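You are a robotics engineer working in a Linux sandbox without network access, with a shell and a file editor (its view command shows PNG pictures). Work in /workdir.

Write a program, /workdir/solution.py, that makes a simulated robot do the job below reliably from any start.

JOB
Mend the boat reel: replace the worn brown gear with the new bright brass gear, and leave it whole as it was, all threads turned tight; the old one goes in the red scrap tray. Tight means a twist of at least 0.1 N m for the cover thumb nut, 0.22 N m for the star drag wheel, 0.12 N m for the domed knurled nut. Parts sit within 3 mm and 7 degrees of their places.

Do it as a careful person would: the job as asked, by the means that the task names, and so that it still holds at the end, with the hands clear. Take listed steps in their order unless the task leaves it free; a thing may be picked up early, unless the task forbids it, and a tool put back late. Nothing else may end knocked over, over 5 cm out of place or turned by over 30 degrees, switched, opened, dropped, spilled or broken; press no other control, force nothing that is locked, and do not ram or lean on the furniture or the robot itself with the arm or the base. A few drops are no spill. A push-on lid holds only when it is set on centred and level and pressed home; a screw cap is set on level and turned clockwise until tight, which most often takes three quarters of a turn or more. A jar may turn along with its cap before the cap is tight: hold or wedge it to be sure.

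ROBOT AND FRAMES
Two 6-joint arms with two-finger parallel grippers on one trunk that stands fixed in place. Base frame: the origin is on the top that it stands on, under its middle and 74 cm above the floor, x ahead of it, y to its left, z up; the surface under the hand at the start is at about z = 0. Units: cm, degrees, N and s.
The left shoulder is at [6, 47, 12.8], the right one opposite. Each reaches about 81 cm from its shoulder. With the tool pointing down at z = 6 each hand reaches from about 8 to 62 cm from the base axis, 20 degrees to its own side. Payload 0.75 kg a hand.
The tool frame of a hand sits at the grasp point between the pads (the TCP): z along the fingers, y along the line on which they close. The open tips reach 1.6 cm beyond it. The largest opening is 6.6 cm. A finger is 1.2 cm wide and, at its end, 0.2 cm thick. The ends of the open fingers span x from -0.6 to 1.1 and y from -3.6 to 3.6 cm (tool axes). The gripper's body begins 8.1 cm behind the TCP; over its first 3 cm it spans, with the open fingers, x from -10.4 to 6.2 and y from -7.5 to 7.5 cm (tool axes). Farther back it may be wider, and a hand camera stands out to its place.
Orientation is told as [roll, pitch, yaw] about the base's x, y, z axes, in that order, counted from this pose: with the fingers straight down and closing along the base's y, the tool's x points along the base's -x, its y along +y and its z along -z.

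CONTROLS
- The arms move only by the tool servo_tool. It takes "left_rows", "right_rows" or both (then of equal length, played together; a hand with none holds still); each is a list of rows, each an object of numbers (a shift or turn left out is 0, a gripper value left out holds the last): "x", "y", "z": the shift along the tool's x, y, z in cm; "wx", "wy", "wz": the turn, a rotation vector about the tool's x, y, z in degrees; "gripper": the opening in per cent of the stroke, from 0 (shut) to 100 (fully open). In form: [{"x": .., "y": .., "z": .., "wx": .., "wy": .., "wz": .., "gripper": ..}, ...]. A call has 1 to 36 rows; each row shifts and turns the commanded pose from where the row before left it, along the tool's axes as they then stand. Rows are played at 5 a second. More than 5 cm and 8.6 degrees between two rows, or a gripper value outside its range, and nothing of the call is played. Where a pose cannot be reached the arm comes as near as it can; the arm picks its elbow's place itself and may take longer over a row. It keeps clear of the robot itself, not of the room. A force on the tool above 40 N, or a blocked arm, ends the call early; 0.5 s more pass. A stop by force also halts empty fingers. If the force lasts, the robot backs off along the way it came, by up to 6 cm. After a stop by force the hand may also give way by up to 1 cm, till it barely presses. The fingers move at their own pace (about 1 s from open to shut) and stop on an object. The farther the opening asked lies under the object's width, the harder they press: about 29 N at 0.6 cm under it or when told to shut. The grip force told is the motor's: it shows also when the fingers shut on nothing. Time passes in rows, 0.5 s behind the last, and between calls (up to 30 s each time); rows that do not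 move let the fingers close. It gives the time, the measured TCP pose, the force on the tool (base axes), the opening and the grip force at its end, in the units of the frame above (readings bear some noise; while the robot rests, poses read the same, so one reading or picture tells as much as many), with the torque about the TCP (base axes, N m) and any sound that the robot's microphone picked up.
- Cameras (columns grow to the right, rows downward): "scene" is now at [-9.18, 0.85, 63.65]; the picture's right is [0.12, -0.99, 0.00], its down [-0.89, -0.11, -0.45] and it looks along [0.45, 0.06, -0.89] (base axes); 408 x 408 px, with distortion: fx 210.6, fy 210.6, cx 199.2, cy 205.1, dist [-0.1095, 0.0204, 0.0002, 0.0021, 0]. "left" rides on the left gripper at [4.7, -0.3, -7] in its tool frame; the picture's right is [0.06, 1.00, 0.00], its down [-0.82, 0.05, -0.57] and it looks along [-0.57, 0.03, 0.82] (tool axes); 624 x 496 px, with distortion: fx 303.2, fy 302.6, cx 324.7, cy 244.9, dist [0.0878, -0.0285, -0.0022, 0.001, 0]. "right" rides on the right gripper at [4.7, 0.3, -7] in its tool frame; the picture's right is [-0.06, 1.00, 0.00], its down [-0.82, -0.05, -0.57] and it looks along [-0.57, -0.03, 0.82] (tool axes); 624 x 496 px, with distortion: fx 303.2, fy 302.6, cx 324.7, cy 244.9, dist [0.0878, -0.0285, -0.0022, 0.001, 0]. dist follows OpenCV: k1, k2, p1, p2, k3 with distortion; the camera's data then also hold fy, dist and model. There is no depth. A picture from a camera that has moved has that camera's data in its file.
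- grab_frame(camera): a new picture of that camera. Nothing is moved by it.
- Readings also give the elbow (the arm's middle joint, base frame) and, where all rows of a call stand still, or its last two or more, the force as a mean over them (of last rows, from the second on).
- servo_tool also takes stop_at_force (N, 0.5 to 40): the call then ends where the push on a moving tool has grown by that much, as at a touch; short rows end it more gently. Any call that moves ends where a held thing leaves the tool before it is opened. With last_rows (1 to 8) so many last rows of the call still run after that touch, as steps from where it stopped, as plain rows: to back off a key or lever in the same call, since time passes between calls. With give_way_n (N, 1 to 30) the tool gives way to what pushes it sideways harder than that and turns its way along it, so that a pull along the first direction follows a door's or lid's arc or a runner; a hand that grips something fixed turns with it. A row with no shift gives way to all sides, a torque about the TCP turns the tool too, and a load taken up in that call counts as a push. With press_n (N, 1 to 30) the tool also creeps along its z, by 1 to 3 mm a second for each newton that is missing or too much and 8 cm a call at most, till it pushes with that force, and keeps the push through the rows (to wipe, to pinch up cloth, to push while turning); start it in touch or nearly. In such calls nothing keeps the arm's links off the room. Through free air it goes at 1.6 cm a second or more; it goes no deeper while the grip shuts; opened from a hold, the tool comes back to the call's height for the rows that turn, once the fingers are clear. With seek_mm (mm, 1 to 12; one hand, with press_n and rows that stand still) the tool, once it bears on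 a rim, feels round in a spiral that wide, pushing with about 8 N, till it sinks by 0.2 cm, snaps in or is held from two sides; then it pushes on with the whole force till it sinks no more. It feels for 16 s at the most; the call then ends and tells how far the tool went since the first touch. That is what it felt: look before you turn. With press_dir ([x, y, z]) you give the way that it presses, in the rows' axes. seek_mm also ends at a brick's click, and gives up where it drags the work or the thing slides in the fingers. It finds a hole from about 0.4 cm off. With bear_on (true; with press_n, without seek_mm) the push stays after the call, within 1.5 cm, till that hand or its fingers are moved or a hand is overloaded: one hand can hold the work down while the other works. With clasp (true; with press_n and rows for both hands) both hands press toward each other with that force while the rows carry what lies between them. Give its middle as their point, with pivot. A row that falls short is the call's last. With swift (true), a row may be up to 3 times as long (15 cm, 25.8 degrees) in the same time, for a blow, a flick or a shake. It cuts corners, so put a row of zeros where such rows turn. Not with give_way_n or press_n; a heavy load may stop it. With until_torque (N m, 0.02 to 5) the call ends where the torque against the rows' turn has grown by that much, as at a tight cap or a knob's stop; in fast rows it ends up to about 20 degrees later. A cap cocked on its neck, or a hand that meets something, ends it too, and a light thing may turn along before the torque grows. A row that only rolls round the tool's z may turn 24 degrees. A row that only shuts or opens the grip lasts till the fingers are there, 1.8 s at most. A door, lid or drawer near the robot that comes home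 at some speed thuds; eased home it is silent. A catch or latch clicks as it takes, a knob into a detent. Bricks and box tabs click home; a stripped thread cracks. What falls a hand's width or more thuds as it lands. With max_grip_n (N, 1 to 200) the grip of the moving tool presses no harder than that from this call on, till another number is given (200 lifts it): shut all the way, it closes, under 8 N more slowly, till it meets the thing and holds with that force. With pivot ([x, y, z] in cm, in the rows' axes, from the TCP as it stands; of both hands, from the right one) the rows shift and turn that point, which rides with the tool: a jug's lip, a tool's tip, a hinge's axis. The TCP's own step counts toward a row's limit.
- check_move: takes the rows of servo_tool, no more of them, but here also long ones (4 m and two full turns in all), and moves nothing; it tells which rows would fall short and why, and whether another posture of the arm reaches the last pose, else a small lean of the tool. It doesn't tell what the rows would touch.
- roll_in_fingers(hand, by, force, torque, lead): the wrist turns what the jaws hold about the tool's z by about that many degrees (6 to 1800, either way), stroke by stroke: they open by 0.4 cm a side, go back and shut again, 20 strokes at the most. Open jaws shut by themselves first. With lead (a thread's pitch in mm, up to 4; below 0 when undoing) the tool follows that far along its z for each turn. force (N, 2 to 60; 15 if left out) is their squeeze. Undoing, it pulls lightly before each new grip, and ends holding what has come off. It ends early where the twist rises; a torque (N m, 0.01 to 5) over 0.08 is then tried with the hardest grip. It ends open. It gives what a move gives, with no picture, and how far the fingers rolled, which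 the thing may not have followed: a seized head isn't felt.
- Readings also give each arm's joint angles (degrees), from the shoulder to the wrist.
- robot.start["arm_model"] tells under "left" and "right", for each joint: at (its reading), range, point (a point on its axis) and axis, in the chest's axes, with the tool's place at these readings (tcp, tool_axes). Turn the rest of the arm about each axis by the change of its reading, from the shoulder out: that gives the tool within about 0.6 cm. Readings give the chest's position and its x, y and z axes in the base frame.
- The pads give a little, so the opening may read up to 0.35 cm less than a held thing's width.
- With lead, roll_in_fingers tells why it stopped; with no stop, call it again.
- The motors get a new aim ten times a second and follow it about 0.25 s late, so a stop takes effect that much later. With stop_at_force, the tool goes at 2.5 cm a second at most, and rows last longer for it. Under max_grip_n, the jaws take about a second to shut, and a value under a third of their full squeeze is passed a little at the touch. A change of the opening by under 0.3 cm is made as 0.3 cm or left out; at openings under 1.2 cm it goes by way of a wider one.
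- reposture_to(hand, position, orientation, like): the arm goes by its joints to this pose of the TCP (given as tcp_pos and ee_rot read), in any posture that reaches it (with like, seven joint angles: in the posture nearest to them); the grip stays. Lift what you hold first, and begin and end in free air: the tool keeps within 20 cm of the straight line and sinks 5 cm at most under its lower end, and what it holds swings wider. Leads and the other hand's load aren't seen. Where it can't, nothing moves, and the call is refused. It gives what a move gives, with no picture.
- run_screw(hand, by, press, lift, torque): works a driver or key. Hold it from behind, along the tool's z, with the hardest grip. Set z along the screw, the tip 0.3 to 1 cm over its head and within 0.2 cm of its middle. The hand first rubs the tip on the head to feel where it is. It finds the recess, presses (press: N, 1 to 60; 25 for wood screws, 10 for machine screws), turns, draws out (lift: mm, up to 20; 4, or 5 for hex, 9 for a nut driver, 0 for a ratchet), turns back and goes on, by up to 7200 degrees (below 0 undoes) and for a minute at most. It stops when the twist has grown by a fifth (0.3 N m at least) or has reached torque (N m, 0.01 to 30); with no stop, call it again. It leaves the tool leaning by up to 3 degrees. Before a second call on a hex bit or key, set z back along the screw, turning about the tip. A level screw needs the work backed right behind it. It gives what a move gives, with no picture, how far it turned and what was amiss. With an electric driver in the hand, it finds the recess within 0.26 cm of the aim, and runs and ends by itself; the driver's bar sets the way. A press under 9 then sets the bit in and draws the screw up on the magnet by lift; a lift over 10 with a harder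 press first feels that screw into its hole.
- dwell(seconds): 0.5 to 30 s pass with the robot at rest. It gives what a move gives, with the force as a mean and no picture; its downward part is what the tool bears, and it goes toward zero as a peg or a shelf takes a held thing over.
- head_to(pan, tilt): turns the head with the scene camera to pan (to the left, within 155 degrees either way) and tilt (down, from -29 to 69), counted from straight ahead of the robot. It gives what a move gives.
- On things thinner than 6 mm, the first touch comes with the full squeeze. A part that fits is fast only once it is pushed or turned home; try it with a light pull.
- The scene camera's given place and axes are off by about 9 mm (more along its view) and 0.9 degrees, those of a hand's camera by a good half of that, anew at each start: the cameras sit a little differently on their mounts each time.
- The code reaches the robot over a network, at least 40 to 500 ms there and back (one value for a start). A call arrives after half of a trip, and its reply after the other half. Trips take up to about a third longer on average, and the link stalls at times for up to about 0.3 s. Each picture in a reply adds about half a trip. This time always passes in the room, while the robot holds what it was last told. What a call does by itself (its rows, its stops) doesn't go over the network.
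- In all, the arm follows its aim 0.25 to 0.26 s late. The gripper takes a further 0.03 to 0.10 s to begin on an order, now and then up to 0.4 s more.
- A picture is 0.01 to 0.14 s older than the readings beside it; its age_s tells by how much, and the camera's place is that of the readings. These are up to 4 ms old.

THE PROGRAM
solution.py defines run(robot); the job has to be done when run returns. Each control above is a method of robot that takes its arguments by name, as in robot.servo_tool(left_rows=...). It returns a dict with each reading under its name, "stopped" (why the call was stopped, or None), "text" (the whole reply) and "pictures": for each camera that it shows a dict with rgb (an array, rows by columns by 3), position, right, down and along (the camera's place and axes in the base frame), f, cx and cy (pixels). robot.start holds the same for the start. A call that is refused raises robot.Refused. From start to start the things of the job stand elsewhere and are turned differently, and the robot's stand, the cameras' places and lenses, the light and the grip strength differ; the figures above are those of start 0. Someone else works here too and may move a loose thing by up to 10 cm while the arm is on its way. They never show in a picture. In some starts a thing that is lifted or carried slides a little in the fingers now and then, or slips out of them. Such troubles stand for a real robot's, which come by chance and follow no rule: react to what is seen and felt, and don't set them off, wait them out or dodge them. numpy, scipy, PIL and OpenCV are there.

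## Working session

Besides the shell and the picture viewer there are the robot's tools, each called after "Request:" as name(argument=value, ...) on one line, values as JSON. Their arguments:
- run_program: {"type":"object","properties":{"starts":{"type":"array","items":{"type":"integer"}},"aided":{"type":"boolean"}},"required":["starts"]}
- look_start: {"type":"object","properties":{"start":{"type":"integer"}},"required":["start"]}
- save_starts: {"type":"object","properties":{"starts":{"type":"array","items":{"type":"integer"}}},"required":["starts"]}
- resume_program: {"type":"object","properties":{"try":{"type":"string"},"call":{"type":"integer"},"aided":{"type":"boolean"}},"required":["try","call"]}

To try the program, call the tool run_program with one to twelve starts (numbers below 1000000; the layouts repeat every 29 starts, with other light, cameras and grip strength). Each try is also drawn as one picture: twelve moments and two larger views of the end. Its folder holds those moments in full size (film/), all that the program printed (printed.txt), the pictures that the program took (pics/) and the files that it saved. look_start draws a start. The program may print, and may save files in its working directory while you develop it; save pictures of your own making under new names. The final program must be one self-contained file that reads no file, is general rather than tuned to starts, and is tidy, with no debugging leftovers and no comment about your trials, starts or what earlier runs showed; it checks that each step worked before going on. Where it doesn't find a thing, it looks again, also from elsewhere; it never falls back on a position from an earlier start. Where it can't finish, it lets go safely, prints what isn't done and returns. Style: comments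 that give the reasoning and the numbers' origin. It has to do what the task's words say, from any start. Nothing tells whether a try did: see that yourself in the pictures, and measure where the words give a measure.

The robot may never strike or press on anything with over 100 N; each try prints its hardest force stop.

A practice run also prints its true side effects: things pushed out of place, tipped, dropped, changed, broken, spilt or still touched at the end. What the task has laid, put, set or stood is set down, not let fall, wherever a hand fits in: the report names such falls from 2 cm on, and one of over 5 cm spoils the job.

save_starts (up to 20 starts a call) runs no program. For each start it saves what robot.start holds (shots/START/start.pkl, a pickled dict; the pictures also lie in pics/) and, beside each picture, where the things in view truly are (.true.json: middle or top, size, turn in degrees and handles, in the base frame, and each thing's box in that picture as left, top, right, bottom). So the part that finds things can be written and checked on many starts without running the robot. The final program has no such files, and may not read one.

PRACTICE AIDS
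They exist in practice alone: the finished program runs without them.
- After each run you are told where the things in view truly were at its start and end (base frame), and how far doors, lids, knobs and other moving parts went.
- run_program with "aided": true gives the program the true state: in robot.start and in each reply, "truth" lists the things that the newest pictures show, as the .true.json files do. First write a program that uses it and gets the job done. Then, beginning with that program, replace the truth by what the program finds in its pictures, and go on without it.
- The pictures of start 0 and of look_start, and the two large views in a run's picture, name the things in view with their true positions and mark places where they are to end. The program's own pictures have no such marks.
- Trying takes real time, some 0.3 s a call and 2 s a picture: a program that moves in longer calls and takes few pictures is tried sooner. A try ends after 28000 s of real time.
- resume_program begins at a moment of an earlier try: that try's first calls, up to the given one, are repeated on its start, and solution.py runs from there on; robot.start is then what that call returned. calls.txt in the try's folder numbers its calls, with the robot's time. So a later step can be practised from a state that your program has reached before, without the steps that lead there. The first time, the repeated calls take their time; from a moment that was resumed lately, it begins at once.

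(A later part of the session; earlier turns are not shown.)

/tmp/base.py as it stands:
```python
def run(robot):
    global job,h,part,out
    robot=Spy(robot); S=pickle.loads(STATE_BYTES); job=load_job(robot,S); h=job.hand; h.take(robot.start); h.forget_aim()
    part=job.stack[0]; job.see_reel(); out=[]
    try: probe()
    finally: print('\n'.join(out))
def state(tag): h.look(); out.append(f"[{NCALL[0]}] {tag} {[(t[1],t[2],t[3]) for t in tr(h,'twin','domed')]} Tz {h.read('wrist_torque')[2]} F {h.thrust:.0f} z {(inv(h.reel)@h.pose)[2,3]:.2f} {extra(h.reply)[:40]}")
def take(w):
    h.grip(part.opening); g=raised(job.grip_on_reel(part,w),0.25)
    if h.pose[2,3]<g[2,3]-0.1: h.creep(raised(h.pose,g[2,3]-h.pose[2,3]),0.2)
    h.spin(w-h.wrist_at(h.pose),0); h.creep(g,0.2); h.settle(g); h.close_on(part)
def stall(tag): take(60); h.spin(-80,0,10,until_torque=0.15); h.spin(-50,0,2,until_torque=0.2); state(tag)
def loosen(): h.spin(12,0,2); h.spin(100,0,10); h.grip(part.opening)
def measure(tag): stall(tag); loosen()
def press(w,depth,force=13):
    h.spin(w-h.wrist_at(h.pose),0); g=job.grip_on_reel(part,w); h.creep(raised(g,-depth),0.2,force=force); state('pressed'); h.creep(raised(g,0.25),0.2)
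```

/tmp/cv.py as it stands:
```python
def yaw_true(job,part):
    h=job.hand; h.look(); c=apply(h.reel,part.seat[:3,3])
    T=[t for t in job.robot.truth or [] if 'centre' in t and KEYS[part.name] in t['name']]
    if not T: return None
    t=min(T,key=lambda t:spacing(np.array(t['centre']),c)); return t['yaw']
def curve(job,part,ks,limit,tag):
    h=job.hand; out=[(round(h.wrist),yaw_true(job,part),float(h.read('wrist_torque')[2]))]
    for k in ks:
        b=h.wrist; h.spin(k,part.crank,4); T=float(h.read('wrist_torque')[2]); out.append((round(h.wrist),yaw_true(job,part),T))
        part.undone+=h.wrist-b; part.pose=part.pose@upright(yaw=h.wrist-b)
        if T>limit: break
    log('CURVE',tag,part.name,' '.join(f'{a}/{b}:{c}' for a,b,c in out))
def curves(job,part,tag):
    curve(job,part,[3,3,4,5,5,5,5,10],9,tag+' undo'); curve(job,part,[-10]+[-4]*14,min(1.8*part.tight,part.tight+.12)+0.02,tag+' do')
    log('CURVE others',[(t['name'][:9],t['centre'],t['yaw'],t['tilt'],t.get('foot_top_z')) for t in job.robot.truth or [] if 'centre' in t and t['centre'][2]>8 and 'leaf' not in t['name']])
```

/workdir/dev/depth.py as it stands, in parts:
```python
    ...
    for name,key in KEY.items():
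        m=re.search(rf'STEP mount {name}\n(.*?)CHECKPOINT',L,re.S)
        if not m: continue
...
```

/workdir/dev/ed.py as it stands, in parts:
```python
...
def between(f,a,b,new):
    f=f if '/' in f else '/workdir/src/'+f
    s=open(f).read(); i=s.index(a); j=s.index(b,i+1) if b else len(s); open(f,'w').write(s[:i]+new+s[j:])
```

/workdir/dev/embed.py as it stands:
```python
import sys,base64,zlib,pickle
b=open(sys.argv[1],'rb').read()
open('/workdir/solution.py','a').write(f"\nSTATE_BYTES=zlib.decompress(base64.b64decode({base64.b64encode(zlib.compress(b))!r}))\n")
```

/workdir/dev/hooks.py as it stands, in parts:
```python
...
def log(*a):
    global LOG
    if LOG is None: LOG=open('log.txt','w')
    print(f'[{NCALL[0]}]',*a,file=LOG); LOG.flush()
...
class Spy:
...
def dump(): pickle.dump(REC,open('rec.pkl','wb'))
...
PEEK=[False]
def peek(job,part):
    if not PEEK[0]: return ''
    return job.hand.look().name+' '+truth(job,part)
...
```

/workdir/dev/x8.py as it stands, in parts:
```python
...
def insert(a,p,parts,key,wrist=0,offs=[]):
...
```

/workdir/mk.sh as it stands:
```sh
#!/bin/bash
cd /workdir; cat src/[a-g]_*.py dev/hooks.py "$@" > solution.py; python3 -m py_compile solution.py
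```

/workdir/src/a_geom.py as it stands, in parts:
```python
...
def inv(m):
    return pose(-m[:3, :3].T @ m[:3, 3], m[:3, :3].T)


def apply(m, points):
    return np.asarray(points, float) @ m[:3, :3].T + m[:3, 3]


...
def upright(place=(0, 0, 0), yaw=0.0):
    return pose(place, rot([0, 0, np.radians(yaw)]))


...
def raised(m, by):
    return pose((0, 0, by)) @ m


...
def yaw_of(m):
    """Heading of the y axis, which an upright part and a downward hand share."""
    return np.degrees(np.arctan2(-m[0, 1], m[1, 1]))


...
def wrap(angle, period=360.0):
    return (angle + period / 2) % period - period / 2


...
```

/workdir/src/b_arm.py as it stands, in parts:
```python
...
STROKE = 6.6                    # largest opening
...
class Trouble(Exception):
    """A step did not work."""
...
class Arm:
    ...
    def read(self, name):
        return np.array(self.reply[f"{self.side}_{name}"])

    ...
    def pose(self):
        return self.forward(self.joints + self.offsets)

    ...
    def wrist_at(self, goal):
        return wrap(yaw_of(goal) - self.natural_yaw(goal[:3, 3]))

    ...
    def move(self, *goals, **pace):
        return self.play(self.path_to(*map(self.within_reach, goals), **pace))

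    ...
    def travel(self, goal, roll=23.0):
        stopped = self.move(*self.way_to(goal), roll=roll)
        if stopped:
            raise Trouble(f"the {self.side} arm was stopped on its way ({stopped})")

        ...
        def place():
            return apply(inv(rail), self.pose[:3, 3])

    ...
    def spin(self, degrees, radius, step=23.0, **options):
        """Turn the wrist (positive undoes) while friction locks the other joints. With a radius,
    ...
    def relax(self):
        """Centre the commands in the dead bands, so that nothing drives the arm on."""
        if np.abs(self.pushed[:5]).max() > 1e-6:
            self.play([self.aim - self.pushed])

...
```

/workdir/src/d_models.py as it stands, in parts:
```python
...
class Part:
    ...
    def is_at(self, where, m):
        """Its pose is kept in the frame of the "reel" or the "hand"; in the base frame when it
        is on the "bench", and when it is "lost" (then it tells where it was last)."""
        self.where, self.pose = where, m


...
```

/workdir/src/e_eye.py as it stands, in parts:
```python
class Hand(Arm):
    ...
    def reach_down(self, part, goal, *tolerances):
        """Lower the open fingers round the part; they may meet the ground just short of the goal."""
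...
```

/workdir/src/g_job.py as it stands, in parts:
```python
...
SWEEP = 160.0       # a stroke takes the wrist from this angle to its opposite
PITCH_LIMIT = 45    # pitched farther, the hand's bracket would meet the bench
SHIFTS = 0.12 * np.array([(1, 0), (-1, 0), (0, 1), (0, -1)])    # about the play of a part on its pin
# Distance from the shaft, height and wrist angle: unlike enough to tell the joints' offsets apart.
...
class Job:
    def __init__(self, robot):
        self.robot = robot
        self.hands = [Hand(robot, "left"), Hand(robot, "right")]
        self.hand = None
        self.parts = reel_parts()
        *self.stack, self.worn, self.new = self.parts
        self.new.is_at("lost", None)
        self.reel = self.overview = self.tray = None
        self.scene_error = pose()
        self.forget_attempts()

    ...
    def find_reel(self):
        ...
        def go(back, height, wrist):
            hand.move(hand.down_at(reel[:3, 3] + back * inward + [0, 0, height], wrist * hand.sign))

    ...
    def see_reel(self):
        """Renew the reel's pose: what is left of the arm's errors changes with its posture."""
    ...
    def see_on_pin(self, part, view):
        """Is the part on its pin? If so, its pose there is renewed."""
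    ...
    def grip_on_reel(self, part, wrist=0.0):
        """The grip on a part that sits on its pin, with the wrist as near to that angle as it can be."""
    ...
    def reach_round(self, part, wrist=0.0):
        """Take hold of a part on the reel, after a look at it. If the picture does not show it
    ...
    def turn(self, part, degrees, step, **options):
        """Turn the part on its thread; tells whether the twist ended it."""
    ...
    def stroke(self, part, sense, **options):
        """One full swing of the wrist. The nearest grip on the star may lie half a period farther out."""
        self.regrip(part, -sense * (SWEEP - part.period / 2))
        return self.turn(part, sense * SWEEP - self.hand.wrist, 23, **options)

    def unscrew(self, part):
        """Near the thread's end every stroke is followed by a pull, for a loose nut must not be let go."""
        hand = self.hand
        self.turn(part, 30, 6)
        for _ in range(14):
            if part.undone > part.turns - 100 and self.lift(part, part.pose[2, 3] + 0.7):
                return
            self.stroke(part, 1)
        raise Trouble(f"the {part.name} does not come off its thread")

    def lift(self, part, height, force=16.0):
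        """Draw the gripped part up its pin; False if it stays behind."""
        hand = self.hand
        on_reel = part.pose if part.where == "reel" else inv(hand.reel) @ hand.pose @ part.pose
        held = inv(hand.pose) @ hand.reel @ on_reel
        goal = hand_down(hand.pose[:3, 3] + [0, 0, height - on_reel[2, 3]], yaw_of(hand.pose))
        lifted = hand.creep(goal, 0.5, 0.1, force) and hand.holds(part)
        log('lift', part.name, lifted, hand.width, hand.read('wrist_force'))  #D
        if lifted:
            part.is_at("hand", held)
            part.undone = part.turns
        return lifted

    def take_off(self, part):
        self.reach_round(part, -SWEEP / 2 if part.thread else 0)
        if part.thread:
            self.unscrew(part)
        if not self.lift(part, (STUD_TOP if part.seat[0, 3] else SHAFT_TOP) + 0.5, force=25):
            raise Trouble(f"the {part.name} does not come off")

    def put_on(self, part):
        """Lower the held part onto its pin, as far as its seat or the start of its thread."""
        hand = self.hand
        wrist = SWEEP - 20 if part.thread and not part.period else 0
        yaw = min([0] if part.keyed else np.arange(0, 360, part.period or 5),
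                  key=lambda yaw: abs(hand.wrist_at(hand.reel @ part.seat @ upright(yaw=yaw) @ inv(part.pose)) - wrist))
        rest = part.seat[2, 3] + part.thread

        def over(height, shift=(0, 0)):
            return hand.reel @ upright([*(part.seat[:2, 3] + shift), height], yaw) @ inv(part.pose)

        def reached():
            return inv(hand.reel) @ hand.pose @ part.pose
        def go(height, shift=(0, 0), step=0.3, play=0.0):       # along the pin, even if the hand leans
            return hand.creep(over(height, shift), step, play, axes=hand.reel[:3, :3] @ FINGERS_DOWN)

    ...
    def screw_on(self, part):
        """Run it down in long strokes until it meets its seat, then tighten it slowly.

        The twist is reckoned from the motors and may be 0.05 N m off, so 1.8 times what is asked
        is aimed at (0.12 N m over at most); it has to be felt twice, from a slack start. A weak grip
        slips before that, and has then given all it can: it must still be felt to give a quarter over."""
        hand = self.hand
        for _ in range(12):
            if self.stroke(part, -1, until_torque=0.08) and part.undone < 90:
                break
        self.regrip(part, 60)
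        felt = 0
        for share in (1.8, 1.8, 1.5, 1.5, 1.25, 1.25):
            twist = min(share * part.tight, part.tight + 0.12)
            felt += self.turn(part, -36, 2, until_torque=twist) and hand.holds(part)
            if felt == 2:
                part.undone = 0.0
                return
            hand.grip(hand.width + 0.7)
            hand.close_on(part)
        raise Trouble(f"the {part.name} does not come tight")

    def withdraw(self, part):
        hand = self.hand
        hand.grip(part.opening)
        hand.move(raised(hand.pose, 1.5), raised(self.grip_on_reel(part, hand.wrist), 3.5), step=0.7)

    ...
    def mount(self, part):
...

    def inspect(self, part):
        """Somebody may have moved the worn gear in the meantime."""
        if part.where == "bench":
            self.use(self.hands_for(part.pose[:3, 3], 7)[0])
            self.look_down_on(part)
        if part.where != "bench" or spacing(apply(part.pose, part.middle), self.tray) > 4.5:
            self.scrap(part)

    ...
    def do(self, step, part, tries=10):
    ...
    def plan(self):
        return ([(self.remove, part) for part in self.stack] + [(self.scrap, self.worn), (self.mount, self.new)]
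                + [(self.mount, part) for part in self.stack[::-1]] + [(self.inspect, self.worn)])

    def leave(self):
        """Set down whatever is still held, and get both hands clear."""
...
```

Request:
resume_program(try="069_start2001", call=340, aided=true)

```text
start 2001: the program ran to its end; ended at 760 s after 353 calls; force stops 0; side effects: none; picture: runs/074_start2001/film.png
truly, at the start (base frame, cm): bright brass gear middle [15.8, -12.1, 1.6], turned -44.0 degrees; gear case cover middle [22.0, 1.0, 9.9], turned -90.0 degrees; twin knob handle middle [22.0, -0.3, 15.6], turned -90.0 degrees; cover thumb nut middle [24.1, 3.8, 11.3], turned -90.0 degrees; cover thumb nut middle [19.9, 3.8, 11.3], turned -90.0 degrees; star drag wheel middle [22.0, -0.5, 13.2], turned -90.0 degrees; domed knurled nut middle [22.0, -0.3, 15.3], turned -90.0 degrees; red scrap tray top [21.3, 18.0, 0.4], turned -90.0 degrees; leaflet middle [46.6, 9.9, 13.3], turned -79.0 degrees; red scrap tray middle [21.3, 18.0, 1.1], turned -90.0 degrees; yellow parts board middle [12.9, -20.7, 0.9], turned -94.0 degrees; surf reel spool middle [30.8, 38.8, 3.0], turned -90.0 degrees; clutch hood middle [20.3, 38.5, 1.7], turned -90.0 degrees
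truly, at the end (base frame, cm): bright brass gear middle [15.8, -12.1, 1.6], turned -44.0 degrees; gear case cover middle [21.9, 1.0, 9.9], turned -90.0 degrees; white spacer sleeve middle [14.3, 27.8, 1.2], turned -85.0 degrees; twin knob handle middle [3.2, 13.7, 1.7], turned -65.0 degrees; cover thumb nut middle [24.1, 3.8, 11.3], turned -96.0 degrees; cover thumb nut middle [19.9, 3.8, 11.3], turned -97.0 degrees; star drag wheel middle [11.7, 20.4, 0.5], turned 76.0 degrees; domed knurled nut middle [12.4, 14.2, 0.8], turned -91.0 degrees; red scrap tray top [21.3, 18.0, 0.4], turned -90.0 degrees; red scrap tray middle [21.3, 18.0, 1.1], turned -90.0 degrees; leaflet middle [46.6, 9.9, 13.3], turned -79.0 degrees; yellow parts board middle [12.9, -20.7, 0.9], turned -94.0 degrees; clutch hood middle [20.3, 38.5, 1.7], turned -90.0 degrees; surf reel spool middle [30.8, 38.8, 3.0], turned -90.0 degrees; white parts board middle [27.2, 45.0, 0.8], turned -90.0 degrees
[358] CURVE loose far thumb nut 138.0
[385] CURVE loose near thumb nut 136.0
[458] CURVE jiggled near thumb nut 43/-52:0.0 39/-55:0.06 35/-59:0.05 31/-63:0.03 27/-67:0.0 23/-71:0.06 19/-75:0.05 16/-79:0.12 12/-83:0.13 8/-86:0.15 4/-89:0.16 0/-91:0.17 -4/-91:0.25
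[505] CURVE jiggled far thumb nut 43/-50:-0.01 39/-53:0.08 35/-58:0.03 31/-61:0.02 28/-65:0.03 23/-70:0.05 19/-73:0.04 16/-77:0.07 12/-81:0.13 8/-85:0.14 4/-88:0.15 0/-91:0.21 -4/-91:0.21 -8/-92:0.26
[534] CURVE loose far thumb nut 137.0
[566] CURVE loose near thumb nut 138.0
[638] CURVE jiggled near thumb nut 42/-50:0.02 39/-54:0.02 35/-58:0.01 31/-62:0.08 27/-66:0.04 23/-70:0.09 19/-74:0.03 15/-78:0.06 11/-81:0.13 7/-85:0.17 4/-88:0.15 -1/-90:0.21 -4/-91:0.23 -8/-94:0.24 -12/-97:0.33
[691] CURVE jiggled far thumb nut 43/-51:-0.03 39/-55:0.04 35/-59:0.0 31/-63:0.04 27/-67:0.01 23/-71:0.02 19/-74:0.03 15/-78:0.07 11/-83:0.1 7/-86:0.12 4/-90:0.22 0/-92:0.2 -4/-92:0.21 -8/-92:0.23 -12/-94:0.19 -16/-96:0.3
```

```bash
cd /workdir && cat dev/ed.py; grep -n "def finger_solids" -A16 src/c_vision.py; sed -n 1,30p src/a_geom.py; cat final.sh
```

```text
def sub(f,a,b,n=1):
    f=f if '/' in f else '/workdir/src/'+f
    s=open(f).read(); assert s.count(a)>=1,(f,a); assert n==0 or s.count(a)==1,('many',f,a); open(f,'w').write(s.replace(a,b))
def between(f,a,b,new):
    f=f if '/' in f else '/workdir/src/'+f
    s=open(f).read(); i=s.index(a); j=s.index(b,i+1) if b else len(s); open(f,'w').write(s[:i]+new+s[j:])
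327:def finger_solids(opening):
328-    """The fingers and their carriers, a little oversize, for what they hide."""
329-    solids = []
330-    for side in (1, -1):
331-        def cut(x0, x1, y0, y1):
332-            return box(x0, x1, *sorted([side * (opening / 2 + y0), side * (opening / 2 + y1)]))
333-        solids += [Solid("black", -4.25, 1.45, cut(-2.2, 2.2, 0.42, 2.7), cut(-0.05, 1.1, -0.12, 0.25), ""),
334-                   Solid("black", -6.3, -4.15, cut(-2.6, 3.1, 0.45, 4), cut(-2.2, 2.8, 0.45, 4), "")]
335-    return solids
336-
337-
338-def finger_outline(view, mount, opening):
339-    """Points of both fingers' edges in the camera's frame, and their outward normals."""
340-    points = np.vstack([np.add(a, t[:, None] * np.subtract(b, a)) for a, b, t in FINGER_EDGES])
341-    along = np.vstack([np.tile(unit(np.subtract(b, a)), (len(t), 1)) for a, b, t in FINGER_EDGES])
342-    points, mirror = points + [0, opening / 2, 0], np.array([1, -1, 1])
343-    points, along = np.vstack([points * mirror, points]), np.vstack([along * mirror, -along])
"""Replace the worn drive gear of a boat reel.

The reel is stripped from the top down (domed nut, handle, star drag wheel, spacer sleeve,
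two thumb nuts, cover) and the parts are laid on the bench. The worn gear goes into the
scrap tray, the new one onto the shaft, and the rest goes back in the reverse order.

The parts fit their pins within a millimetre or so, while the arms' readings are off by
many times that. So a hand first finds its camera's place from its own fingers, and its
joints' offsets from several views of the reel. Before every close move it fits the known
outlines of the reel and of the held part to one picture, so that only their relative place
counts. A step that fails raises Trouble; the part is then sought again and the step repeated.
"""

from contextlib import suppress
from functools import lru_cache

import cv2
import numpy as np
from scipy.optimize import least_squares
from scipy.spatial.transform import Rotation

# ----------------------------------------------------------------------------
# Poses: 4 x 4 matrices, lengths in cm
# ----------------------------------------------------------------------------

FINGERS_DOWN = np.diag([-1.0, 1.0, -1.0])


def unit(v):
    return v / (np.linalg.norm(v, axis=-1, keepdims=True) + 1e-12)
#!/bin/bash
cd /workdir; python3 - <<'PY'
import glob,re
s='\n\n\n'.join(''.join(l for l in open(f) if not l.rstrip().endswith('#D')).strip('\n') for f in sorted(glob.glob('src/[a-h]_*.py')))+'\n'
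open('solution.py','w').write(s)
PY
python3 -m py_compile solution.py; grep -n "log(\|truth\|view\.name\|peek" solution.py | grep -v np.log; wc -l solution.py
```

```bash
cd /workdir && python3 - <<'EOF'
import sys; sys.path.insert(0,'dev'); from ed import *
f='g_job.py'
sub(f,'''SHIFTS = 0.12''','''HANDLE_LEAD = 14    # the domed nut binds on the handle up to so many degrees before its seat
SHIFTS = 0.12''')
sub(f,'''        self.new.is_at("lost", None)
''','''        self.dome, self.handle = self.stack[:2]
        self.new.is_at("lost", None)
''')
between(f,'    def unscrew(self, part):','    def lift(self','''    def crank(self, angle):
        """Turn the handle to that angle from its place; a domed nut that binds on it goes along.

        Opened by 4 cm, the fingers fit between the nut and the knobs. They meet the bar from both
        sides 57 degrees beyond their usual grip, and are lowered 15 degrees short of that."""
        hand, handle = self.hand, self.handle
        sense = np.sign(angle - yaw_of(handle.pose)) or 1

        def astride(wrist):
            grip = self.grip_on_reel(handle, wrist - 42 * sense) @ pose((-0.3, 0, 0))
            return hand.reel @ upright(yaw=42 * sense) @ inv(hand.reel) @ grip

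        hand.grip(4)
        hand.travel(raised(astride(-20 * sense), 3.5))
        self.see_on_pin(handle, self.see_reel())
        goal = astride(hand.wrist_at(hand.pose))
        hand.move(raised(goal, 2))
        hand.reach_down(handle, goal)
        end = hand.wrist + wrap(yaw_of(goal) - yaw_of(hand.pose)) + 15 * sense + angle - yaw_of(handle.pose)
        for _ in range(3):      # the wrist gives by a few degrees
            hand.spin(end - hand.wrist, 0, 1.5)
            log('crank', round(end - hand.wrist, 1), hand.read('wrist_torque')[2], hand.read('wrist_force'), apply(inv(hand.pose) @ hand.reel, handle.seat[:3, 3]), peek(self, handle), peek(self, self.dome))  #D
        hand.spin(-12 * sense, 0, 3)
        handle.pose = handle.seat @ upright(yaw=angle)
        hand.move(raised(hand.pose, 1.5), raised(goal, 3.5), step=0.7)
        self.see_on_pin(handle, self.see_reel())

    def unscrew(self, part):
        """Near the thread's end every stroke is followed by a pull, for a loose nut must not be let go."""
        self.turn(part, 30, 6)
        for _ in range(14):
            if part.undone > part.turns - 100 and self.lift(part, part.pose[2, 3] + 0.7):
                return
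            if self.stroke(part, 1, until_torque=0.12) and part.undone < 120:       # the pads have only slipped
                part.undone = 0.0
                self.withdraw(part)
                if part is self.dome:
                    self.crank(yaw_of(self.handle.pose) + 2 * HANDLE_LEAD)
                break
        raise Trouble(f"the {part.name} does not come off its thread")

''')
sub(f,'''        self.reach_round(part, -SWEEP / 2 if part.thread else 0)
''','''        wrist = -SWEEP / 2 if part.thread else 0
        if part is self.dome:       # beside the bar: a fingertip on it would wedge the handle under the nut
            wrist = self.hand.wrist_at(self.grip_on_reel(self.handle, -SWEEP / 4))
        self.reach_round(part, wrist)
''')
sub(f,'''        yaw = min([0] if part.keyed else''','''        yaw = min([HANDLE_LEAD * (part is self.handle)] if part.keyed else''')
sub(f,'''            if felt == 2:
''','''            if felt == 2:
                if not part.period:     # some of that twist only rubs on the part below
                    self.turn(part, -14, 1)
''')
sub(f,'''    def inspect(self, part):''','''    def align(self, handle):
        """The handle was put on short of its place; turned there, it draws the domed nut home."""
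        self.crank(0)
        if abs(yaw_of(handle.pose)) > 3:
            raise Trouble("the handle is not turned as it was")

    def inspect(self, part):''')
sub(f,'''for part in self.stack[::-1]] + [(self.inspect, self.worn)])''','''for part in self.stack[::-1]]
                + [(self.align, self.handle), (self.inspect, self.worn)])''')
EOF
cat > /tmp/probe.py <<'EOF'
def probe():
    PEEK[0]=True
    take(-80); h.spin(110,0,10); h.grip(part.opening); job.withdraw(part); job.crank(14); state('lead'); job.reach_round(part,-95); h.grip(part.opening)
    press(-95,0.35); stall('touched'); job.withdraw(part)
    job.align(job.handle); state('aligned')
    job.crank(-12); state('more'); job.crank(-24); state('more')
    out.append(''.join(l[:200] for l in open('log.txt') if 'crank' in l or '>>' in l and 'torque grew' not in l or 'onpin' in l and 'handle' in l))
EOF
./mk.sh /tmp/base.py /tmp/probe.py; python3 dev/embed.py runs/053_start2004/state_0.pkl
```

```text
(no output)
```

Request:
resume_program(try="052_start2004", call=27, aided=true)

```text
start 2004: the program ran to its end; ended at 199 s after 159 calls; force stops 0; side effects: none; picture: runs/075_start2004/film.png
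truly, at the start (base frame, cm): bright brass gear middle [20.4, -16.9, 1.6], turned -31.0 degrees; gear case cover middle [22.0, 1.0, 9.9], turned -90.0 degrees; twin knob handle middle [22.0, -0.3, 15.6], turned -90.0 degrees; cover thumb nut middle [24.1, 3.8, 11.3], turned -90.0 degrees; cover thumb nut middle [19.9, 3.8, 11.3], turned -90.0 degrees; star drag wheel middle [22.0, -0.5, 13.2], turned -90.0 degrees; domed knurled nut middle [22.0, -0.3, 15.3], turned -90.0 degrees; red scrap tray top [21.3, 18.0, 0.4], turned -90.0 degrees; red scrap tray middle [21.3, 18.0, 1.1], turned -90.0 degrees; yellow parts board middle [22.9, -22.3, 0.9], turned -91.0 degrees; surf reel spool middle [30.8, 38.8, 3.0], turned -90.0 degrees; leaflet middle [53.4, 1.3, 13.3], turned -92.0 degrees; clutch hood middle [20.3, 38.5, 1.7], turned -90.0 degrees; white parts board middle [27.2, 45.0, 0.8], turned -90.0 degrees; roller clutch middle [19.8, 46.2, 1.6], turned -90.0 degrees; surf reel rotor middle [30.6, 50.5, 3.7], turned -90.0 degrees
truly, at the end (base frame, cm): bright brass gear middle [20.4, -16.9, 1.6], turned -31.0 degrees; gear case cover middle [22.0, 1.0, 9.9], turned -90.0 degrees; twin knob handle middle [22.0, -0.3, 15.6], turned -111.0 degrees; cover thumb nut middle [24.1, 3.8, 11.3], turned -90.0 degrees; cover thumb nut middle [19.9, 3.8, 11.3], turned -90.0 degrees; star drag wheel middle [22.0, -0.5, 13.2], turned -90.0 degrees; domed knurled nut middle [22.0, -0.3, 15.3], turned -111.0 degrees; red scrap tray top [21.3, 18.0, 0.4], turned -90.0 degrees; red scrap tray middle [21.3, 18.0, 1.1], turned -90.0 degrees; yellow parts board middle [22.9, -22.3, 0.9], turned -91.0 degrees; leaflet middle [53.4, 1.3, 13.3], turned -92.0 degrees; clutch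 hood middle [20.3, 38.5, 1.7], turned -90.0 degrees; surf reel spool middle [30.8, 38.8, 3.0], turned -90.0 degrees
 crank -0.3 -0.05 [ 0.8 -3.5  0.8] [0.4  0.29 2.01] p0063 TRUE [21.9, -0.3, 15.6] y-72 t1 p0064 TRUE [22.0, -0.3, 15.3] y19 t0
[67] crank -0.3 0.02 [-3.1  6.2 -3.3] [0.4  0.29 2.01] p0066 TRUE [21.9, -0.3, 15.6] y-72 t1 p0067 TRUE [22.0, -0.3, 15.3] y19 t0
[70] onpin p0070 handle 0.94 [-0.03 -0.01  0.01  0.11 -1.59 17.58] TRUE [21.9, -0.3, 15.6] y-72 t1
[116] onpin p0116 handle 0.79 [-0.01  0.    0.09  0.16 -0.26 16.28] TRUE [22.0, -0.3, 15.6] y-74 t0
[128] crank -4.8 1.18 [-1.6 -1.6  7.9] [ 0.52 -0.15  1.66] p0127 TRUE [22.0, -0.3, 15.6] y-85 t0 p0128 TRUE [22.0, -0.3, 15.3] y-88 t0
[131] crank -0.6 1.37 [-1.4 -1.8 11.2] [ 0.51 -0.16  1.66] p0130 TRUE [22.0, -0.3, 15.6] y-89 t0 p0131 TRUE [22.0, -0.3, 15.3] y-92 t0
[134] crank 1.1 1.09 [-3.6  3.   4.9] [ 0.51 -0.16  1.66] p0133 TRUE [22.0, -0.3, 15.6] y-91 t0 p0134 TRUE [22.0, -0.3, 15.3] y-93 t0
[137] onpin p0137 handle 0.89 [-0.02  0.01  0.05  0.04 -0.44 -1.44] TRUE [22.0, -0.3, 15.6] y-91 t0
[141] onpin p0141 handle 0.84 [-0.    0.    0.1   0.19 -0.34 -1.47] TRUE [22.0, -0.3, 15.6] y-91 t0
[148] crank -6.6 1.68 [  0.2 -10.8   5.5] [0.35 0.01 1.69] p0147 TRUE [22.0, -0.3, 15.6] y-95 t0 p0148 TRUE [22.0, -0.3, 15.3] y-98 t0
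[151] crank -1.0 1.91 [  1.9 -17.4   9.3] [0.36 0.02 1.69] p0150 TRUE [22.0, -0.3, 15.6] y-101 t0 p0151 TRUE [22.0, -0.3, 15.3] y-103 t0
[154] crank 1.1 1.67 [  0.6 -10.4   6. ] [0.35 0.02 1.7 ] p0153 TRUE [22.0, -0.3, 15.6] y-103 t0 p0154 TRUE [22.0, -0.3, 15.3] y-104 t0
[157] onpin p0157 handle 0.88 [ -0.01   0.01   0.05  -0.1   -0.45 -13.7 ] TRUE [22.0, -0.3, 15.6] y-104 t0
[161] onpin p0161 handle 0.77 [ -0.02   0.     0.06  -0.5   -0.31 -13.93] TRUE [22.0, -0.3, 15.6] y-104 t0
[170]    >> servo_tool {} stopped in row 17 (left hand): the arm was blocked (hand on something outside); the commanded pose is now the measured one
[172] crank -9.0 -0.05 [ 3.2 -7.9  2.5] [ 0.5  -0.25  1.39] p0171 TRUE [22.0, -0.3, 15.6] y-107 t0 p0172 TRUE [22.0, -0.3, 15.3] y-108 t0
[175] crank -7.0 1.78 [-0.2 -6.2  1.6] [ 0.49 -0.26  1.39] p0174 TRUE [22.0, -0.3, 15.6] y-108 t0 p0175 TRUE [22.0, -0.3, 15.3] y-109 t0
[176]    >> servo_tool {} stopped in row 5 (left hand): the arm was blocked (hand on something outside); the commanded pose is now the measured one
[178] crank -4.7 -0.01 [ 2.8 -8.   4.7] [ 0.49 -0.24  1.39] p0177 TRUE [22.0, -0.3, 15.6] y-111 t0 p0178 TRUE [22.0, -0.3, 15.3] y-111 t0
[181] onpin p0181 handle 0.56 [  0.01  -0.     0.07  -0.7    1.57 -19.71] TRUE [22.0, -0.3, 15.6] y-111 t0
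```

```bash
cd /workdir && sed -n 1,14p runs/075_start2004/log.txt | cut -c1-200; python3 - <<'EOF'
import sys; sys.path.insert(0,'dev'); from ed import *
f='g_job.py'
sub(f,'''            hand.spin(end - hand.wrist, 0, 1.5)
''','''            if sense * (end - hand.wrist) > 1.5:
                hand.spin(end - hand.wrist, 0, 1.5)
''')
EOF
cat > /tmp/probe.py <<'EOF'
def probe():
    PEEK[0]=True
    job.withdraw(part); job.do(job.remove,part); job.do(job.remove,job.handle)
    out.append(''.join(l[:170].rstrip()+'\n' for l in open('log.txt') if 'crank' in l or '>>' in l or 'TROUBLE' in l or 'turn' in l or 'blocked' in l or 'onpin' in l and 'handle' in l))
EOF
./mk.sh /tmp/base.py /tmp/probe.py; python3 dev/embed.py runs/053_start2004/state_0.pkl
```

```text
[24] reel p0024 0.85 [ 0.01  0.02  0.03 -0.12 -0.07 -0.05]
[50] reel p0050 0.82 [-0.06  0.06 -0.03  0.12 -0.04  0.1 ]
[50] onpin p0050 handle 0.74 [-0.01  0.    0.05  0.22 -0.21  0.05] TRUE [22.0, -0.3, 15.6] y-90 t0
[61] crank 0.5 -0.02 [-4.3 10.8 -5.5] [0.41 0.29 2.01] p0060 TRUE [21.9, -0.3, 15.6] y-73 t1 p0061 TRUE [22.0, -0.3, 15.3] y19 t0
[64] crank -0.3 -0.05 [ 0.8 -3.5  0.8] [0.4  0.29 2.01] p0063 TRUE [21.9, -0.3, 15.6] y-72 t1 p0064 TRUE [22.0, -0.3, 15.3] y19 t0
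[67] crank -0.3 0.02 [-3.1  6.2 -3.3] [0.4  0.29 2.01] p0066 TRUE [21.9, -0.3, 15.6] y-72 t1 p0067 TRUE [22.0, -0.3, 15.3] y19 t0
[70] reel p0070 0.67 [ 0.03 -0.02 -0.01  0.06  0.1  -0.03]
[70] onpin p0070 handle 0.94 [-0.03 -0.01  0.01  0.11 -1.59 17.58] TRUE [21.9, -0.3, 15.6] y-72 t1
[74] reel p0074 0.84 [ 0.03 -0.03  0.01 -0.16 -0.07  0.15]
[74] onpin p0074 domed nut 1.0 [ 0.01  0.    0.06 -0.19  0.16 -0.39] TRUE [22.0, -0.3, 15.3] y19 t0
[116] reel p0116 0.73 [ 0.    0.03 -0.03  0.04  0.06 -0.28]
[116] onpin p0116 handle 0.79 [-0.01  0.    0.09  0.16 -0.26 16.28] TRUE [22.0, -0.3, 15.6] y-74 t0
[128] crank -4.8 1.18 [-1.6 -1.6  7.9] [ 0.52 -0.15  1.66] p0127 TRUE [22.0, -0.3, 15.6] y-85 t0 p0128 TRUE [22.0, -0.3, 15.3] y-88 t0
[131] crank -0.6 1.37 [-1.4 -1.8 11.2] [ 0.51 -0.16  1.66] p0130 TRUE [22.0, -0.3, 15.6] y-89 t0 p0131 TRUE [22.0, -0.3, 15.3] y-92 t0
```

Request:
resume_program(try="052_start2004", call=37, aided=true)

```text
start 2004: the program ran to its end; ended at 248 s after 164 calls; force stops 0; side effects: none; picture: runs/076_start2004/film.png
truly, at the start (base frame, cm): bright brass gear middle [20.4, -16.9, 1.6], turned -31.0 degrees; gear case cover middle [22.0, 1.0, 9.9], turned -90.0 degrees; twin knob handle middle [22.0, -0.3, 15.6], turned -90.0 degrees; cover thumb nut middle [24.1, 3.8, 11.3], turned -90.0 degrees; cover thumb nut middle [19.9, 3.8, 11.3], turned -90.0 degrees; star drag wheel middle [22.0, -0.5, 13.2], turned -90.0 degrees; domed knurled nut middle [22.0, -0.3, 15.3], turned -90.0 degrees; red scrap tray top [21.3, 18.0, 0.4], turned -90.0 degrees; red scrap tray middle [21.3, 18.0, 1.1], turned -90.0 degrees; yellow parts board middle [22.9, -22.3, 0.9], turned -91.0 degrees; surf reel spool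 middle [30.8, 38.8, 3.0], turned -90.0 degrees; leaflet middle [53.4, 1.3, 13.3], turned -92.0 degrees; clutch hood middle [20.3, 38.5, 1.7], turned -90.0 degrees; white parts board middle [27.2, 45.0, 0.8], turned -90.0 degrees; roller clutch middle [19.8, 46.2, 1.6], turned -90.0 degrees; surf reel rotor middle [30.6, 50.5, 3.7], turned -90.0 degrees
truly, at the end (base frame, cm): bright brass gear middle [20.4, -16.9, 1.6], turned -31.0 degrees; gear case cover middle [22.0, 1.0, 9.9], turned -90.0 degrees; twin knob handle middle [2.9, 16.3, 1.7], turned -66.0 degrees; cover thumb nut middle [24.1, 3.8, 11.3], turned -90.0 degrees; cover thumb nut middle [19.9, 3.8, 11.3], turned -90.0 degrees; star drag wheel middle [22.0, -0.5, 13.2], turned -90.0 degrees; red scrap tray top [21.3, 18.0, 0.4], turned -90.0 degrees; red scrap tray middle [21.3, 18.0, 1.1], turned -90.0 degrees; clutch hood middle [20.3, 38.5, 1.7], turned -90.0 degrees; roller clutch middle [19.8, 46.2, 1.6], turned -90.0 degrees; surf reel spool middle [30.8, 38.8, 3.0], turned -90.0 degrees; yellow parts board middle [22.9, -22.3, 0.9], turned -91.0 degrees; white parts board middle [27.2, 45.0, 0.8], turned -90.0 degrees; surf reel rotor middle [30.6, 50.5, 3.7], turned -90.0 degrees
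[40] turn domed nut 29 29 {} Tz -0.18 w 1.94 [-0.03 -0.02  1.9 ] p0040 TRUE [22.0, -0.3, 15.3] y-90 t0
[44]    >> servo_tool {'until_torque': 0.12} stopped in row 2 (left hand): the torque grew by the amount asked; the commanded pose is now the measured one
[45] turn domed nut 2 31 {'until_torque': 0.12} Tz 0.18 w 1.99 [ 0.   -0.05  1.91] p0045 TRUE [22.0, -0.3, 15.3] y-90 t0
[50] onpin p0050 handle 0.78 [-0.01  0.01  0.1   0.46 -0.57  0.19] TRUE [22.0, -0.3, 15.6] y-90 t0
[60]    >> servo_tool {} stopped in row 18 (left hand): the arm was blocked (hand on something outside); the commanded pose is now the measured one
[62] crank 27.0 0.0 [ 0.7 -3.4  1.9] [0.41 0.18 1.65] p0061 TRUE [22.0, -0.3, 15.6] y-88 t0 p0062 TRUE [22.0, -0.3, 15.3] y-87 t0
[65] crank 0.3 -0.03 [ 1.9 -4.8  3.6] [0.3  0.31 1.65] p0064 TRUE [22.0, -0.3, 15.6] y-48 t0 p0065 TRUE [22.0, -0.3, 15.3] y-58 t0
[67] crank 0.3 -0.03 [ 1.9 -4.8  3.6] [0.3  0.31 1.65] p0066 TRUE [22.0, -0.3, 15.6] y-48 t0 p0067 TRUE [22.0, -0.3, 15.3] y-58 t0
[70] onpin p0070 handle 0.96 [-0.    0.    0.08  0.51 -0.12 42.44] TRUE [22.0, -0.3, 15.6] y-48 t0
[70] TROUBLE the domed nut does not come off its thread
[90] turn domed nut 29 29 {} Tz -0.02 w 1.98 [ 0.01 -0.07  1.99] p0090 TRUE [22.0, -0.3, 15.3] y-29 t0
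[99] turn domed nut 322 351 {'until_torque': 0.12} Tz 0.0 w 1.94 [0.01 0.02 2.25] p0099 TRUE [22.0, -0.3, 15.4] y-68 t0
[106] turn domed nut 322 674 {'until_torque': 0.12} Tz -0.03 w 1.96 [ 0.   -0.04  2.14] p0106 TRUE [22.0, -0.3, 15.5] y-105 t0
[114] turn domed nut 322 996 {'until_torque': 0.12} Tz -0.06 w 1.98 [-0.01 -0.03  2.13] p0114 TRUE [22.0, -0.3, 15.6] y-144 t0
[119] turn domed nut 322 1318 {'until_torque': 0.12} Tz -0.04 w 1.98 [-0.01 -0.06  2.25] p0119 TRUE [22.0, -0.3, 15.6] y177 t0
[126] turn domed nut 322 1640 {'until_torque': 0.12} Tz -0.04 w 1.98 [ 0.   -0.04  2.43] p0126 TRUE [22.0, -0.3, 15.7] y141 t0
[131] turn domed nut 322 1962 {'until_torque': 0.12} Tz -0.04 w 1.98 [-0.01 -0.01  2.53] p0131 TRUE [22.0, -0.3, 15.8] y103 t0
[136] turn domed nut 322 2284 {'until_torque': 0.12} Tz -0.01 w 1.94 [ 0.02 -0.03  2.65] p0136 TRUE [22.0, -0.3, 15.9] y64 t2
[156] onpin p0156 handle 0.9 [ 0.   -0.    0.08  0.46 -0.05 42.42] TRUE [22.0, -0.3, 15.6] y-48 t0
[182] blocked 11 0.12 -0.16
```

```bash
cd /workdir && python3 - <<'EOF'
import sys; sys.path.insert(0,'dev'); from ed import *
f='g_job.py'
between(f,'    def crank(self, angle):','    def lift(self','''    def handle_angle(self):
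        """How far the handle is seen to be turned from its place."""
        self.hand.grip(STROKE)
        self.hand.travel(raised(self.grip_on_reel(self.handle, self.hand.wrist), 4))
        self.see_on_pin(self.handle, self.see_reel())
        return yaw_of(self.handle.pose)

    def crank(self, degrees):
        """Turn the handle on the shaft; a domed nut that binds on it goes along.

        Opened by 4 cm, the fingers fit between the nut and the knobs. They meet the bar from both
        sides 57 degrees beyond their usual grip, and are lowered 15 degrees short of that."""
        hand, handle, sense = self.hand, self.handle, np.sign(degrees)
        grip = self.grip_on_reel(handle, -60 * sense) @ pose((-0.3, 0, 0))      # the very tips are off centre
        goal = hand.reel @ upright(yaw=42 * sense) @ inv(hand.reel) @ grip
        hand.grip(4)
        hand.travel(raised(goal, 3.5))
        hand.move(raised(goal, 2))
        hand.reach_down(handle, goal)
        hand.relax()
        met = hand.wrist + wrap(yaw_of(goal) - yaw_of(hand.pose)) + 15 * sense
        for _ in range(3):      # the wrist gives by a few degrees
            if sense * (met + degrees - hand.wrist) > 1.5:
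                hand.spin(met + degrees - hand.wrist, 0, 1.5)
                log('crank', round(met + degrees - hand.wrist, 1), hand.read('wrist_torque')[2], hand.read('wrist_force'), apply(inv(hand.pose) @ hand.reel, handle.seat[:3, 3]), peek(self, handle), peek(self, self.dome))  #D
        handle.pose = handle.pose @ upright(yaw=hand.wrist - met)
        hand.spin(-12 * sense, 0, 3)
        hand.move(raised(hand.pose, 1.5), raised(hand.pose, 4), step=0.7)

    def unscrew(self, part):
        """Near the thread's end every stroke is followed by a pull, for a loose nut must not be let go."""
        self.turn(part, 30, 6)
        for _ in range(14):
            if part.undone > part.turns - 100 and self.lift(part, part.pose[2, 3] + 0.7):
                return
            if self.stroke(part, 1, until_torque=0.12) and part.undone < 120:       # the pads have only slipped
                part.undone = 0.0
                if part is self.dome:
                    self.withdraw(part)
                    self.crank(2 * HANDLE_LEAD)
                    self.handle_angle()
                break
        raise Trouble(f"the {part.name} does not come off its thread")

''')
between(f,'    def align(self, handle):','    def inspect(self','''    def fasten(self, dome):
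        """The domed nut binds on the handle before it is as far down as it was, and the pads slip at
        0.3 N m. So the handle was put on short of its place; turned there, it draws the nut home."""
        self.mount(dome)
        angle = self.handle_angle()
        if abs(angle - HANDLE_LEAD) > 6:
            self.crank(2 * HANDLE_LEAD)
            self.reach_round(dome)
            self.turn(dome, 60, 6)
            self.withdraw(dome)
            self.crank(HANDLE_LEAD - self.handle_angle())
            raise Trouble("the handle was pushed round")
        self.crank(-angle)
        if abs(self.handle_angle()) > 4:
            raise Trouble("the handle is not turned as it was")

''')
between(f,'        return ([(self.remove, part)','    def leave(self','''        return ([(self.remove, part) for part in self.stack] + [(self.scrap, self.worn)]
                + [(self.mount, part) for part in [self.new, *self.stack[:0:-1]]]
                + [(self.fasten, self.dome), (self.inspect, self.worn)])

''')
EOF
sed -i "s/rf'STEP mount {name}/rf'STEP (?:mount|fasten) {name}/" dev/depth.py
cat > /tmp/probe.py <<'EOF'
def probe():
    PEEK[0]=True
    job.do(job.fasten,part); state('end')
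    out.append(''.join(l[:190].rstrip()+'\n' for l in open('log.txt') if 'crank' in l or '>>' in l and 'torque grew' not in l or 'TROUBLE' in l or 'turn' in l or 'blocked' in l or 'onpin' in l and 'handle' in l))
EOF
./mk.sh /tmp/base.py /tmp/probe.py; python3 dev/embed.py runs/053_start2004/state_0.pkl
```

```text
(no output)
```

Request:
resume_program(try="052_start2004", call=27, aided=true)

```text
start 2004: the program ran to its end; ended at 223 s after 162 calls; force stops 0; side effects: none; picture: runs/077_start2004/film.png
truly, at the start (base frame, cm): bright brass gear middle [20.4, -16.9, 1.6], turned -31.0 degrees; gear case cover middle [22.0, 1.0, 9.9], turned -90.0 degrees; twin knob handle middle [22.0, -0.3, 15.6], turned -90.0 degrees; cover thumb nut middle [24.1, 3.8, 11.3], turned -90.0 degrees; cover thumb nut middle [19.9, 3.8, 11.3], turned -90.0 degrees; star drag wheel middle [22.0, -0.5, 13.2], turned -90.0 degrees; domed knurled nut middle [22.0, -0.3, 15.3], turned -90.0 degrees; red scrap tray top [21.3, 18.0, 0.4], turned -90.0 degrees; red scrap tray middle [21.3, 18.0, 1.1], turned -90.0 degrees; yellow parts board middle [22.9, -22.3, 0.9], turned -91.0 degrees; surf reel spool middle [30.8, 38.8, 3.0], turned -90.0 degrees; leaflet middle [53.4, 1.3, 13.3], turned -92.0 degrees; clutch hood middle [20.3, 38.5, 1.7], turned -90.0 degrees; white parts board middle [27.2, 45.0, 0.8], turned -90.0 degrees; roller clutch middle [19.8, 46.2, 1.6], turned -90.0 degrees; surf reel rotor middle [30.6, 50.5, 3.7], turned -90.0 degrees
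truly, at the end (base frame, cm): bright brass gear middle [20.4, -16.9, 1.6], turned -31.0 degrees; gear case cover middle [22.0, 1.0, 9.9], turned -90.0 degrees; twin knob handle middle [22.0, -0.3, 15.6], turned -89.0 degrees; cover thumb nut middle [24.1, 3.8, 11.3], turned -90.0 degrees; cover thumb nut middle [19.9, 3.8, 11.3], turned -90.0 degrees; star drag wheel middle [22.0, -0.5, 13.2], turned -90.0 degrees; domed knurled nut middle [22.0, -0.3, 15.3], turned -91.0 degrees; red scrap tray top [21.3, 18.0, 0.4], turned -90.0 degrees; red scrap tray middle [21.3, 18.0, 1.1], turned -90.0 degrees; yellow parts board middle [22.9, -22.3, 0.9], turned -91.0 degrees; leaflet middle [53.4, 1.3, 13.3], turned -92.0 degrees; clutch hood middle [20.3, 38.5, 1.7], turned -90.0 degrees; surf reel spool middle [30.8, 38.8, 3.0], turned -90.0 degrees
[185] end [([22.0, -0.3, 15.6], -89.0, 0), ([22.0, -0.3, 15.3], -91.0, 0)] Tz -0.03 F 6 z 19.55 
[42] turn domed nut -5 -5 {'until_torque': 0.08} Tz -0.08 w 1.96 [0.03 0.01 1.83] p0042 TRUE [22.0, -0.3, 15.3] y-83 t0
[47] turn domed nut -32 -37 {'until_torque': 0.216} Tz -0.19 w 1.96 [-0.04 -0.01  1.75] p0047 TRUE [22.0, -0.3, 15.3] y-99 t0
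[51] turn domed nut -5 -42 {'until_torque': 0.216} Tz -0.11 w 1.98 [-0.01 -0.02  1.71] p0051 TRUE [22.0, -0.3, 15.3] y-99 t0
[53] turn domed nut -13 -55 {} Tz 0.18 w 1.98 [ 0.   -0.02  1.71] p0053 TRUE [22.0, -0.3, 15.3] y-100 t0
[59] onpin p0059 handle 0.93 [ 0.    0.    0.02  0.02 -0.13 -0.2 ] TRUE [22.0, -0.3, 15.5] y-90 t0
[73] crank 4.8 -1.27 [ 3.8 -5.1  7.7] [0.37 0.2  1.4 ] p0072 TRUE [22.0, -0.3, 15.6] y-66 t0 p0073 TRUE [22.0, -0.3, 15.3] y-78 t0
[76] crank -3.7 -0.28 [  5.5 -12.6   9.2] [0.36 0.21 1.4 ] p0075 TRUE [22.0, -0.3, 15.6] y-58 t0 p0076 TRUE [22.0, -0.3, 15.3] y-70 t0
[93] turn domed nut 60 60 {} Tz -0.02 w 1.99 [-0.14 -0.04  1.82] p0093 TRUE [22.0, -0.3, 15.3] y-10 t0
[98] onpin p0098 handle 0.96 [-0.01  0.01  0.05  0.17 -0.47 32.12] TRUE [22.0, -0.3, 15.6] y-58 t0
[108] crank -0.2 0.03 [ 3.  -7.5  0.5] [ 0.47 -0.22  1.66] p0107 TRUE [22.0, -0.3, 15.6] y-77 t1 p0108 TRUE [22.0, -0.3, 15.3] y-10 t0
[110] TROUBLE the handle was pushed round
[142] turn domed nut -68 -9 {'until_torque': 0.08} Tz -0.18 w 1.99 [0.22 0.02 1.83] p0142 TRUE [22.0, -0.3, 15.3] y-79 t0
[149] turn domed nut -13 -22 {'until_torque': 0.216} Tz -0.12 w 1.96 [-0.05 -0.03  2.03] p0149 TRUE [22.0, -0.3, 15.3] y-79 t0
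[153] turn domed nut -3 -25 {'until_torque': 0.216} Tz -0.07 w 1.96 [-0.08 -0.01  2.01] p0153 TRUE [22.0, -0.3, 15.3] y-79 t0
[155] turn domed nut -13 -38 {} Tz 0.23 w 1.94 [-0.22  0.15  2.01] p0155 TRUE [22.0, -0.3, 15.3] y-80 t0
[161] onpin p0161 handle 0.96 [ 0.02  0.01  0.01 -0.23  0.17 11.68] TRUE [22.0, -0.3, 15.6] y-78 t0
[176] crank -4.6 1.18 [  3.1 -17.3   8.9] [ 0.39 -0.17  1.75] p0175 TRUE [22.0, -0.3, 15.6] y-85 t0 p0176 TRUE [22.0, -0.3, 15.3] y-87 t0
[179] crank -0.8 1.36 [-0.2 -7.   4.7] [ 0.4  -0.17  1.75] p0178 TRUE [22.0, -0.3, 15.6] y-88 t0 p0179 TRUE [22.0, -0.3, 15.3] y-90 t0
[184] onpin p0184 handle 0.94 [ 0.02  0.    0.02 -0.13  0.06  0.67] TRUE [22.0, -0.3, 15.6] y-89 t0
```

```bash
cd /workdir && sed -i 's/^HANDLE_LEAD = 14 /HANDLE_LEAD = 17 /' src/g_job.py && cat > dev/t_tight.py <<'EOF'
def run(robot):
    robot=Spy(robot); job=Job(robot); job.find_reel(); out=[]
    def test(p):
        job.reach_round(p,-100); job.turn(p,30,6); job.stroke(p,1); job.stroke(p,1)
        ys=[]; t=Job.turn
        def turn(s,part,*a,**k):
            r=t(s,part,*a,**k); ys.append((yaw_true(s,part),k.get('until_torque'),r)); return r
        Job.turn=turn
        try: job.screw_on(p)
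        except Trouble as e: ys.append(str(e))
        Job.turn=t; job.withdraw(p); print(p.name,' '.join(f'{y[0]}/{y[1] and round(y[1],2)}{"*" if y[2] else ""}' if isinstance(y,tuple) else y for y in ys[1:]))
    d,hd,star,sl,far,near=job.stack[:6]
    job.do(job.remove,d); job.do(job.remove,hd); test(star); job.do(job.remove,star,3); job.do(job.remove,sl); test(far); test(near); dump()
EOF
./mk.sh /tmp/cv.py dev/t_tight.py
```

```text
(no output)
```

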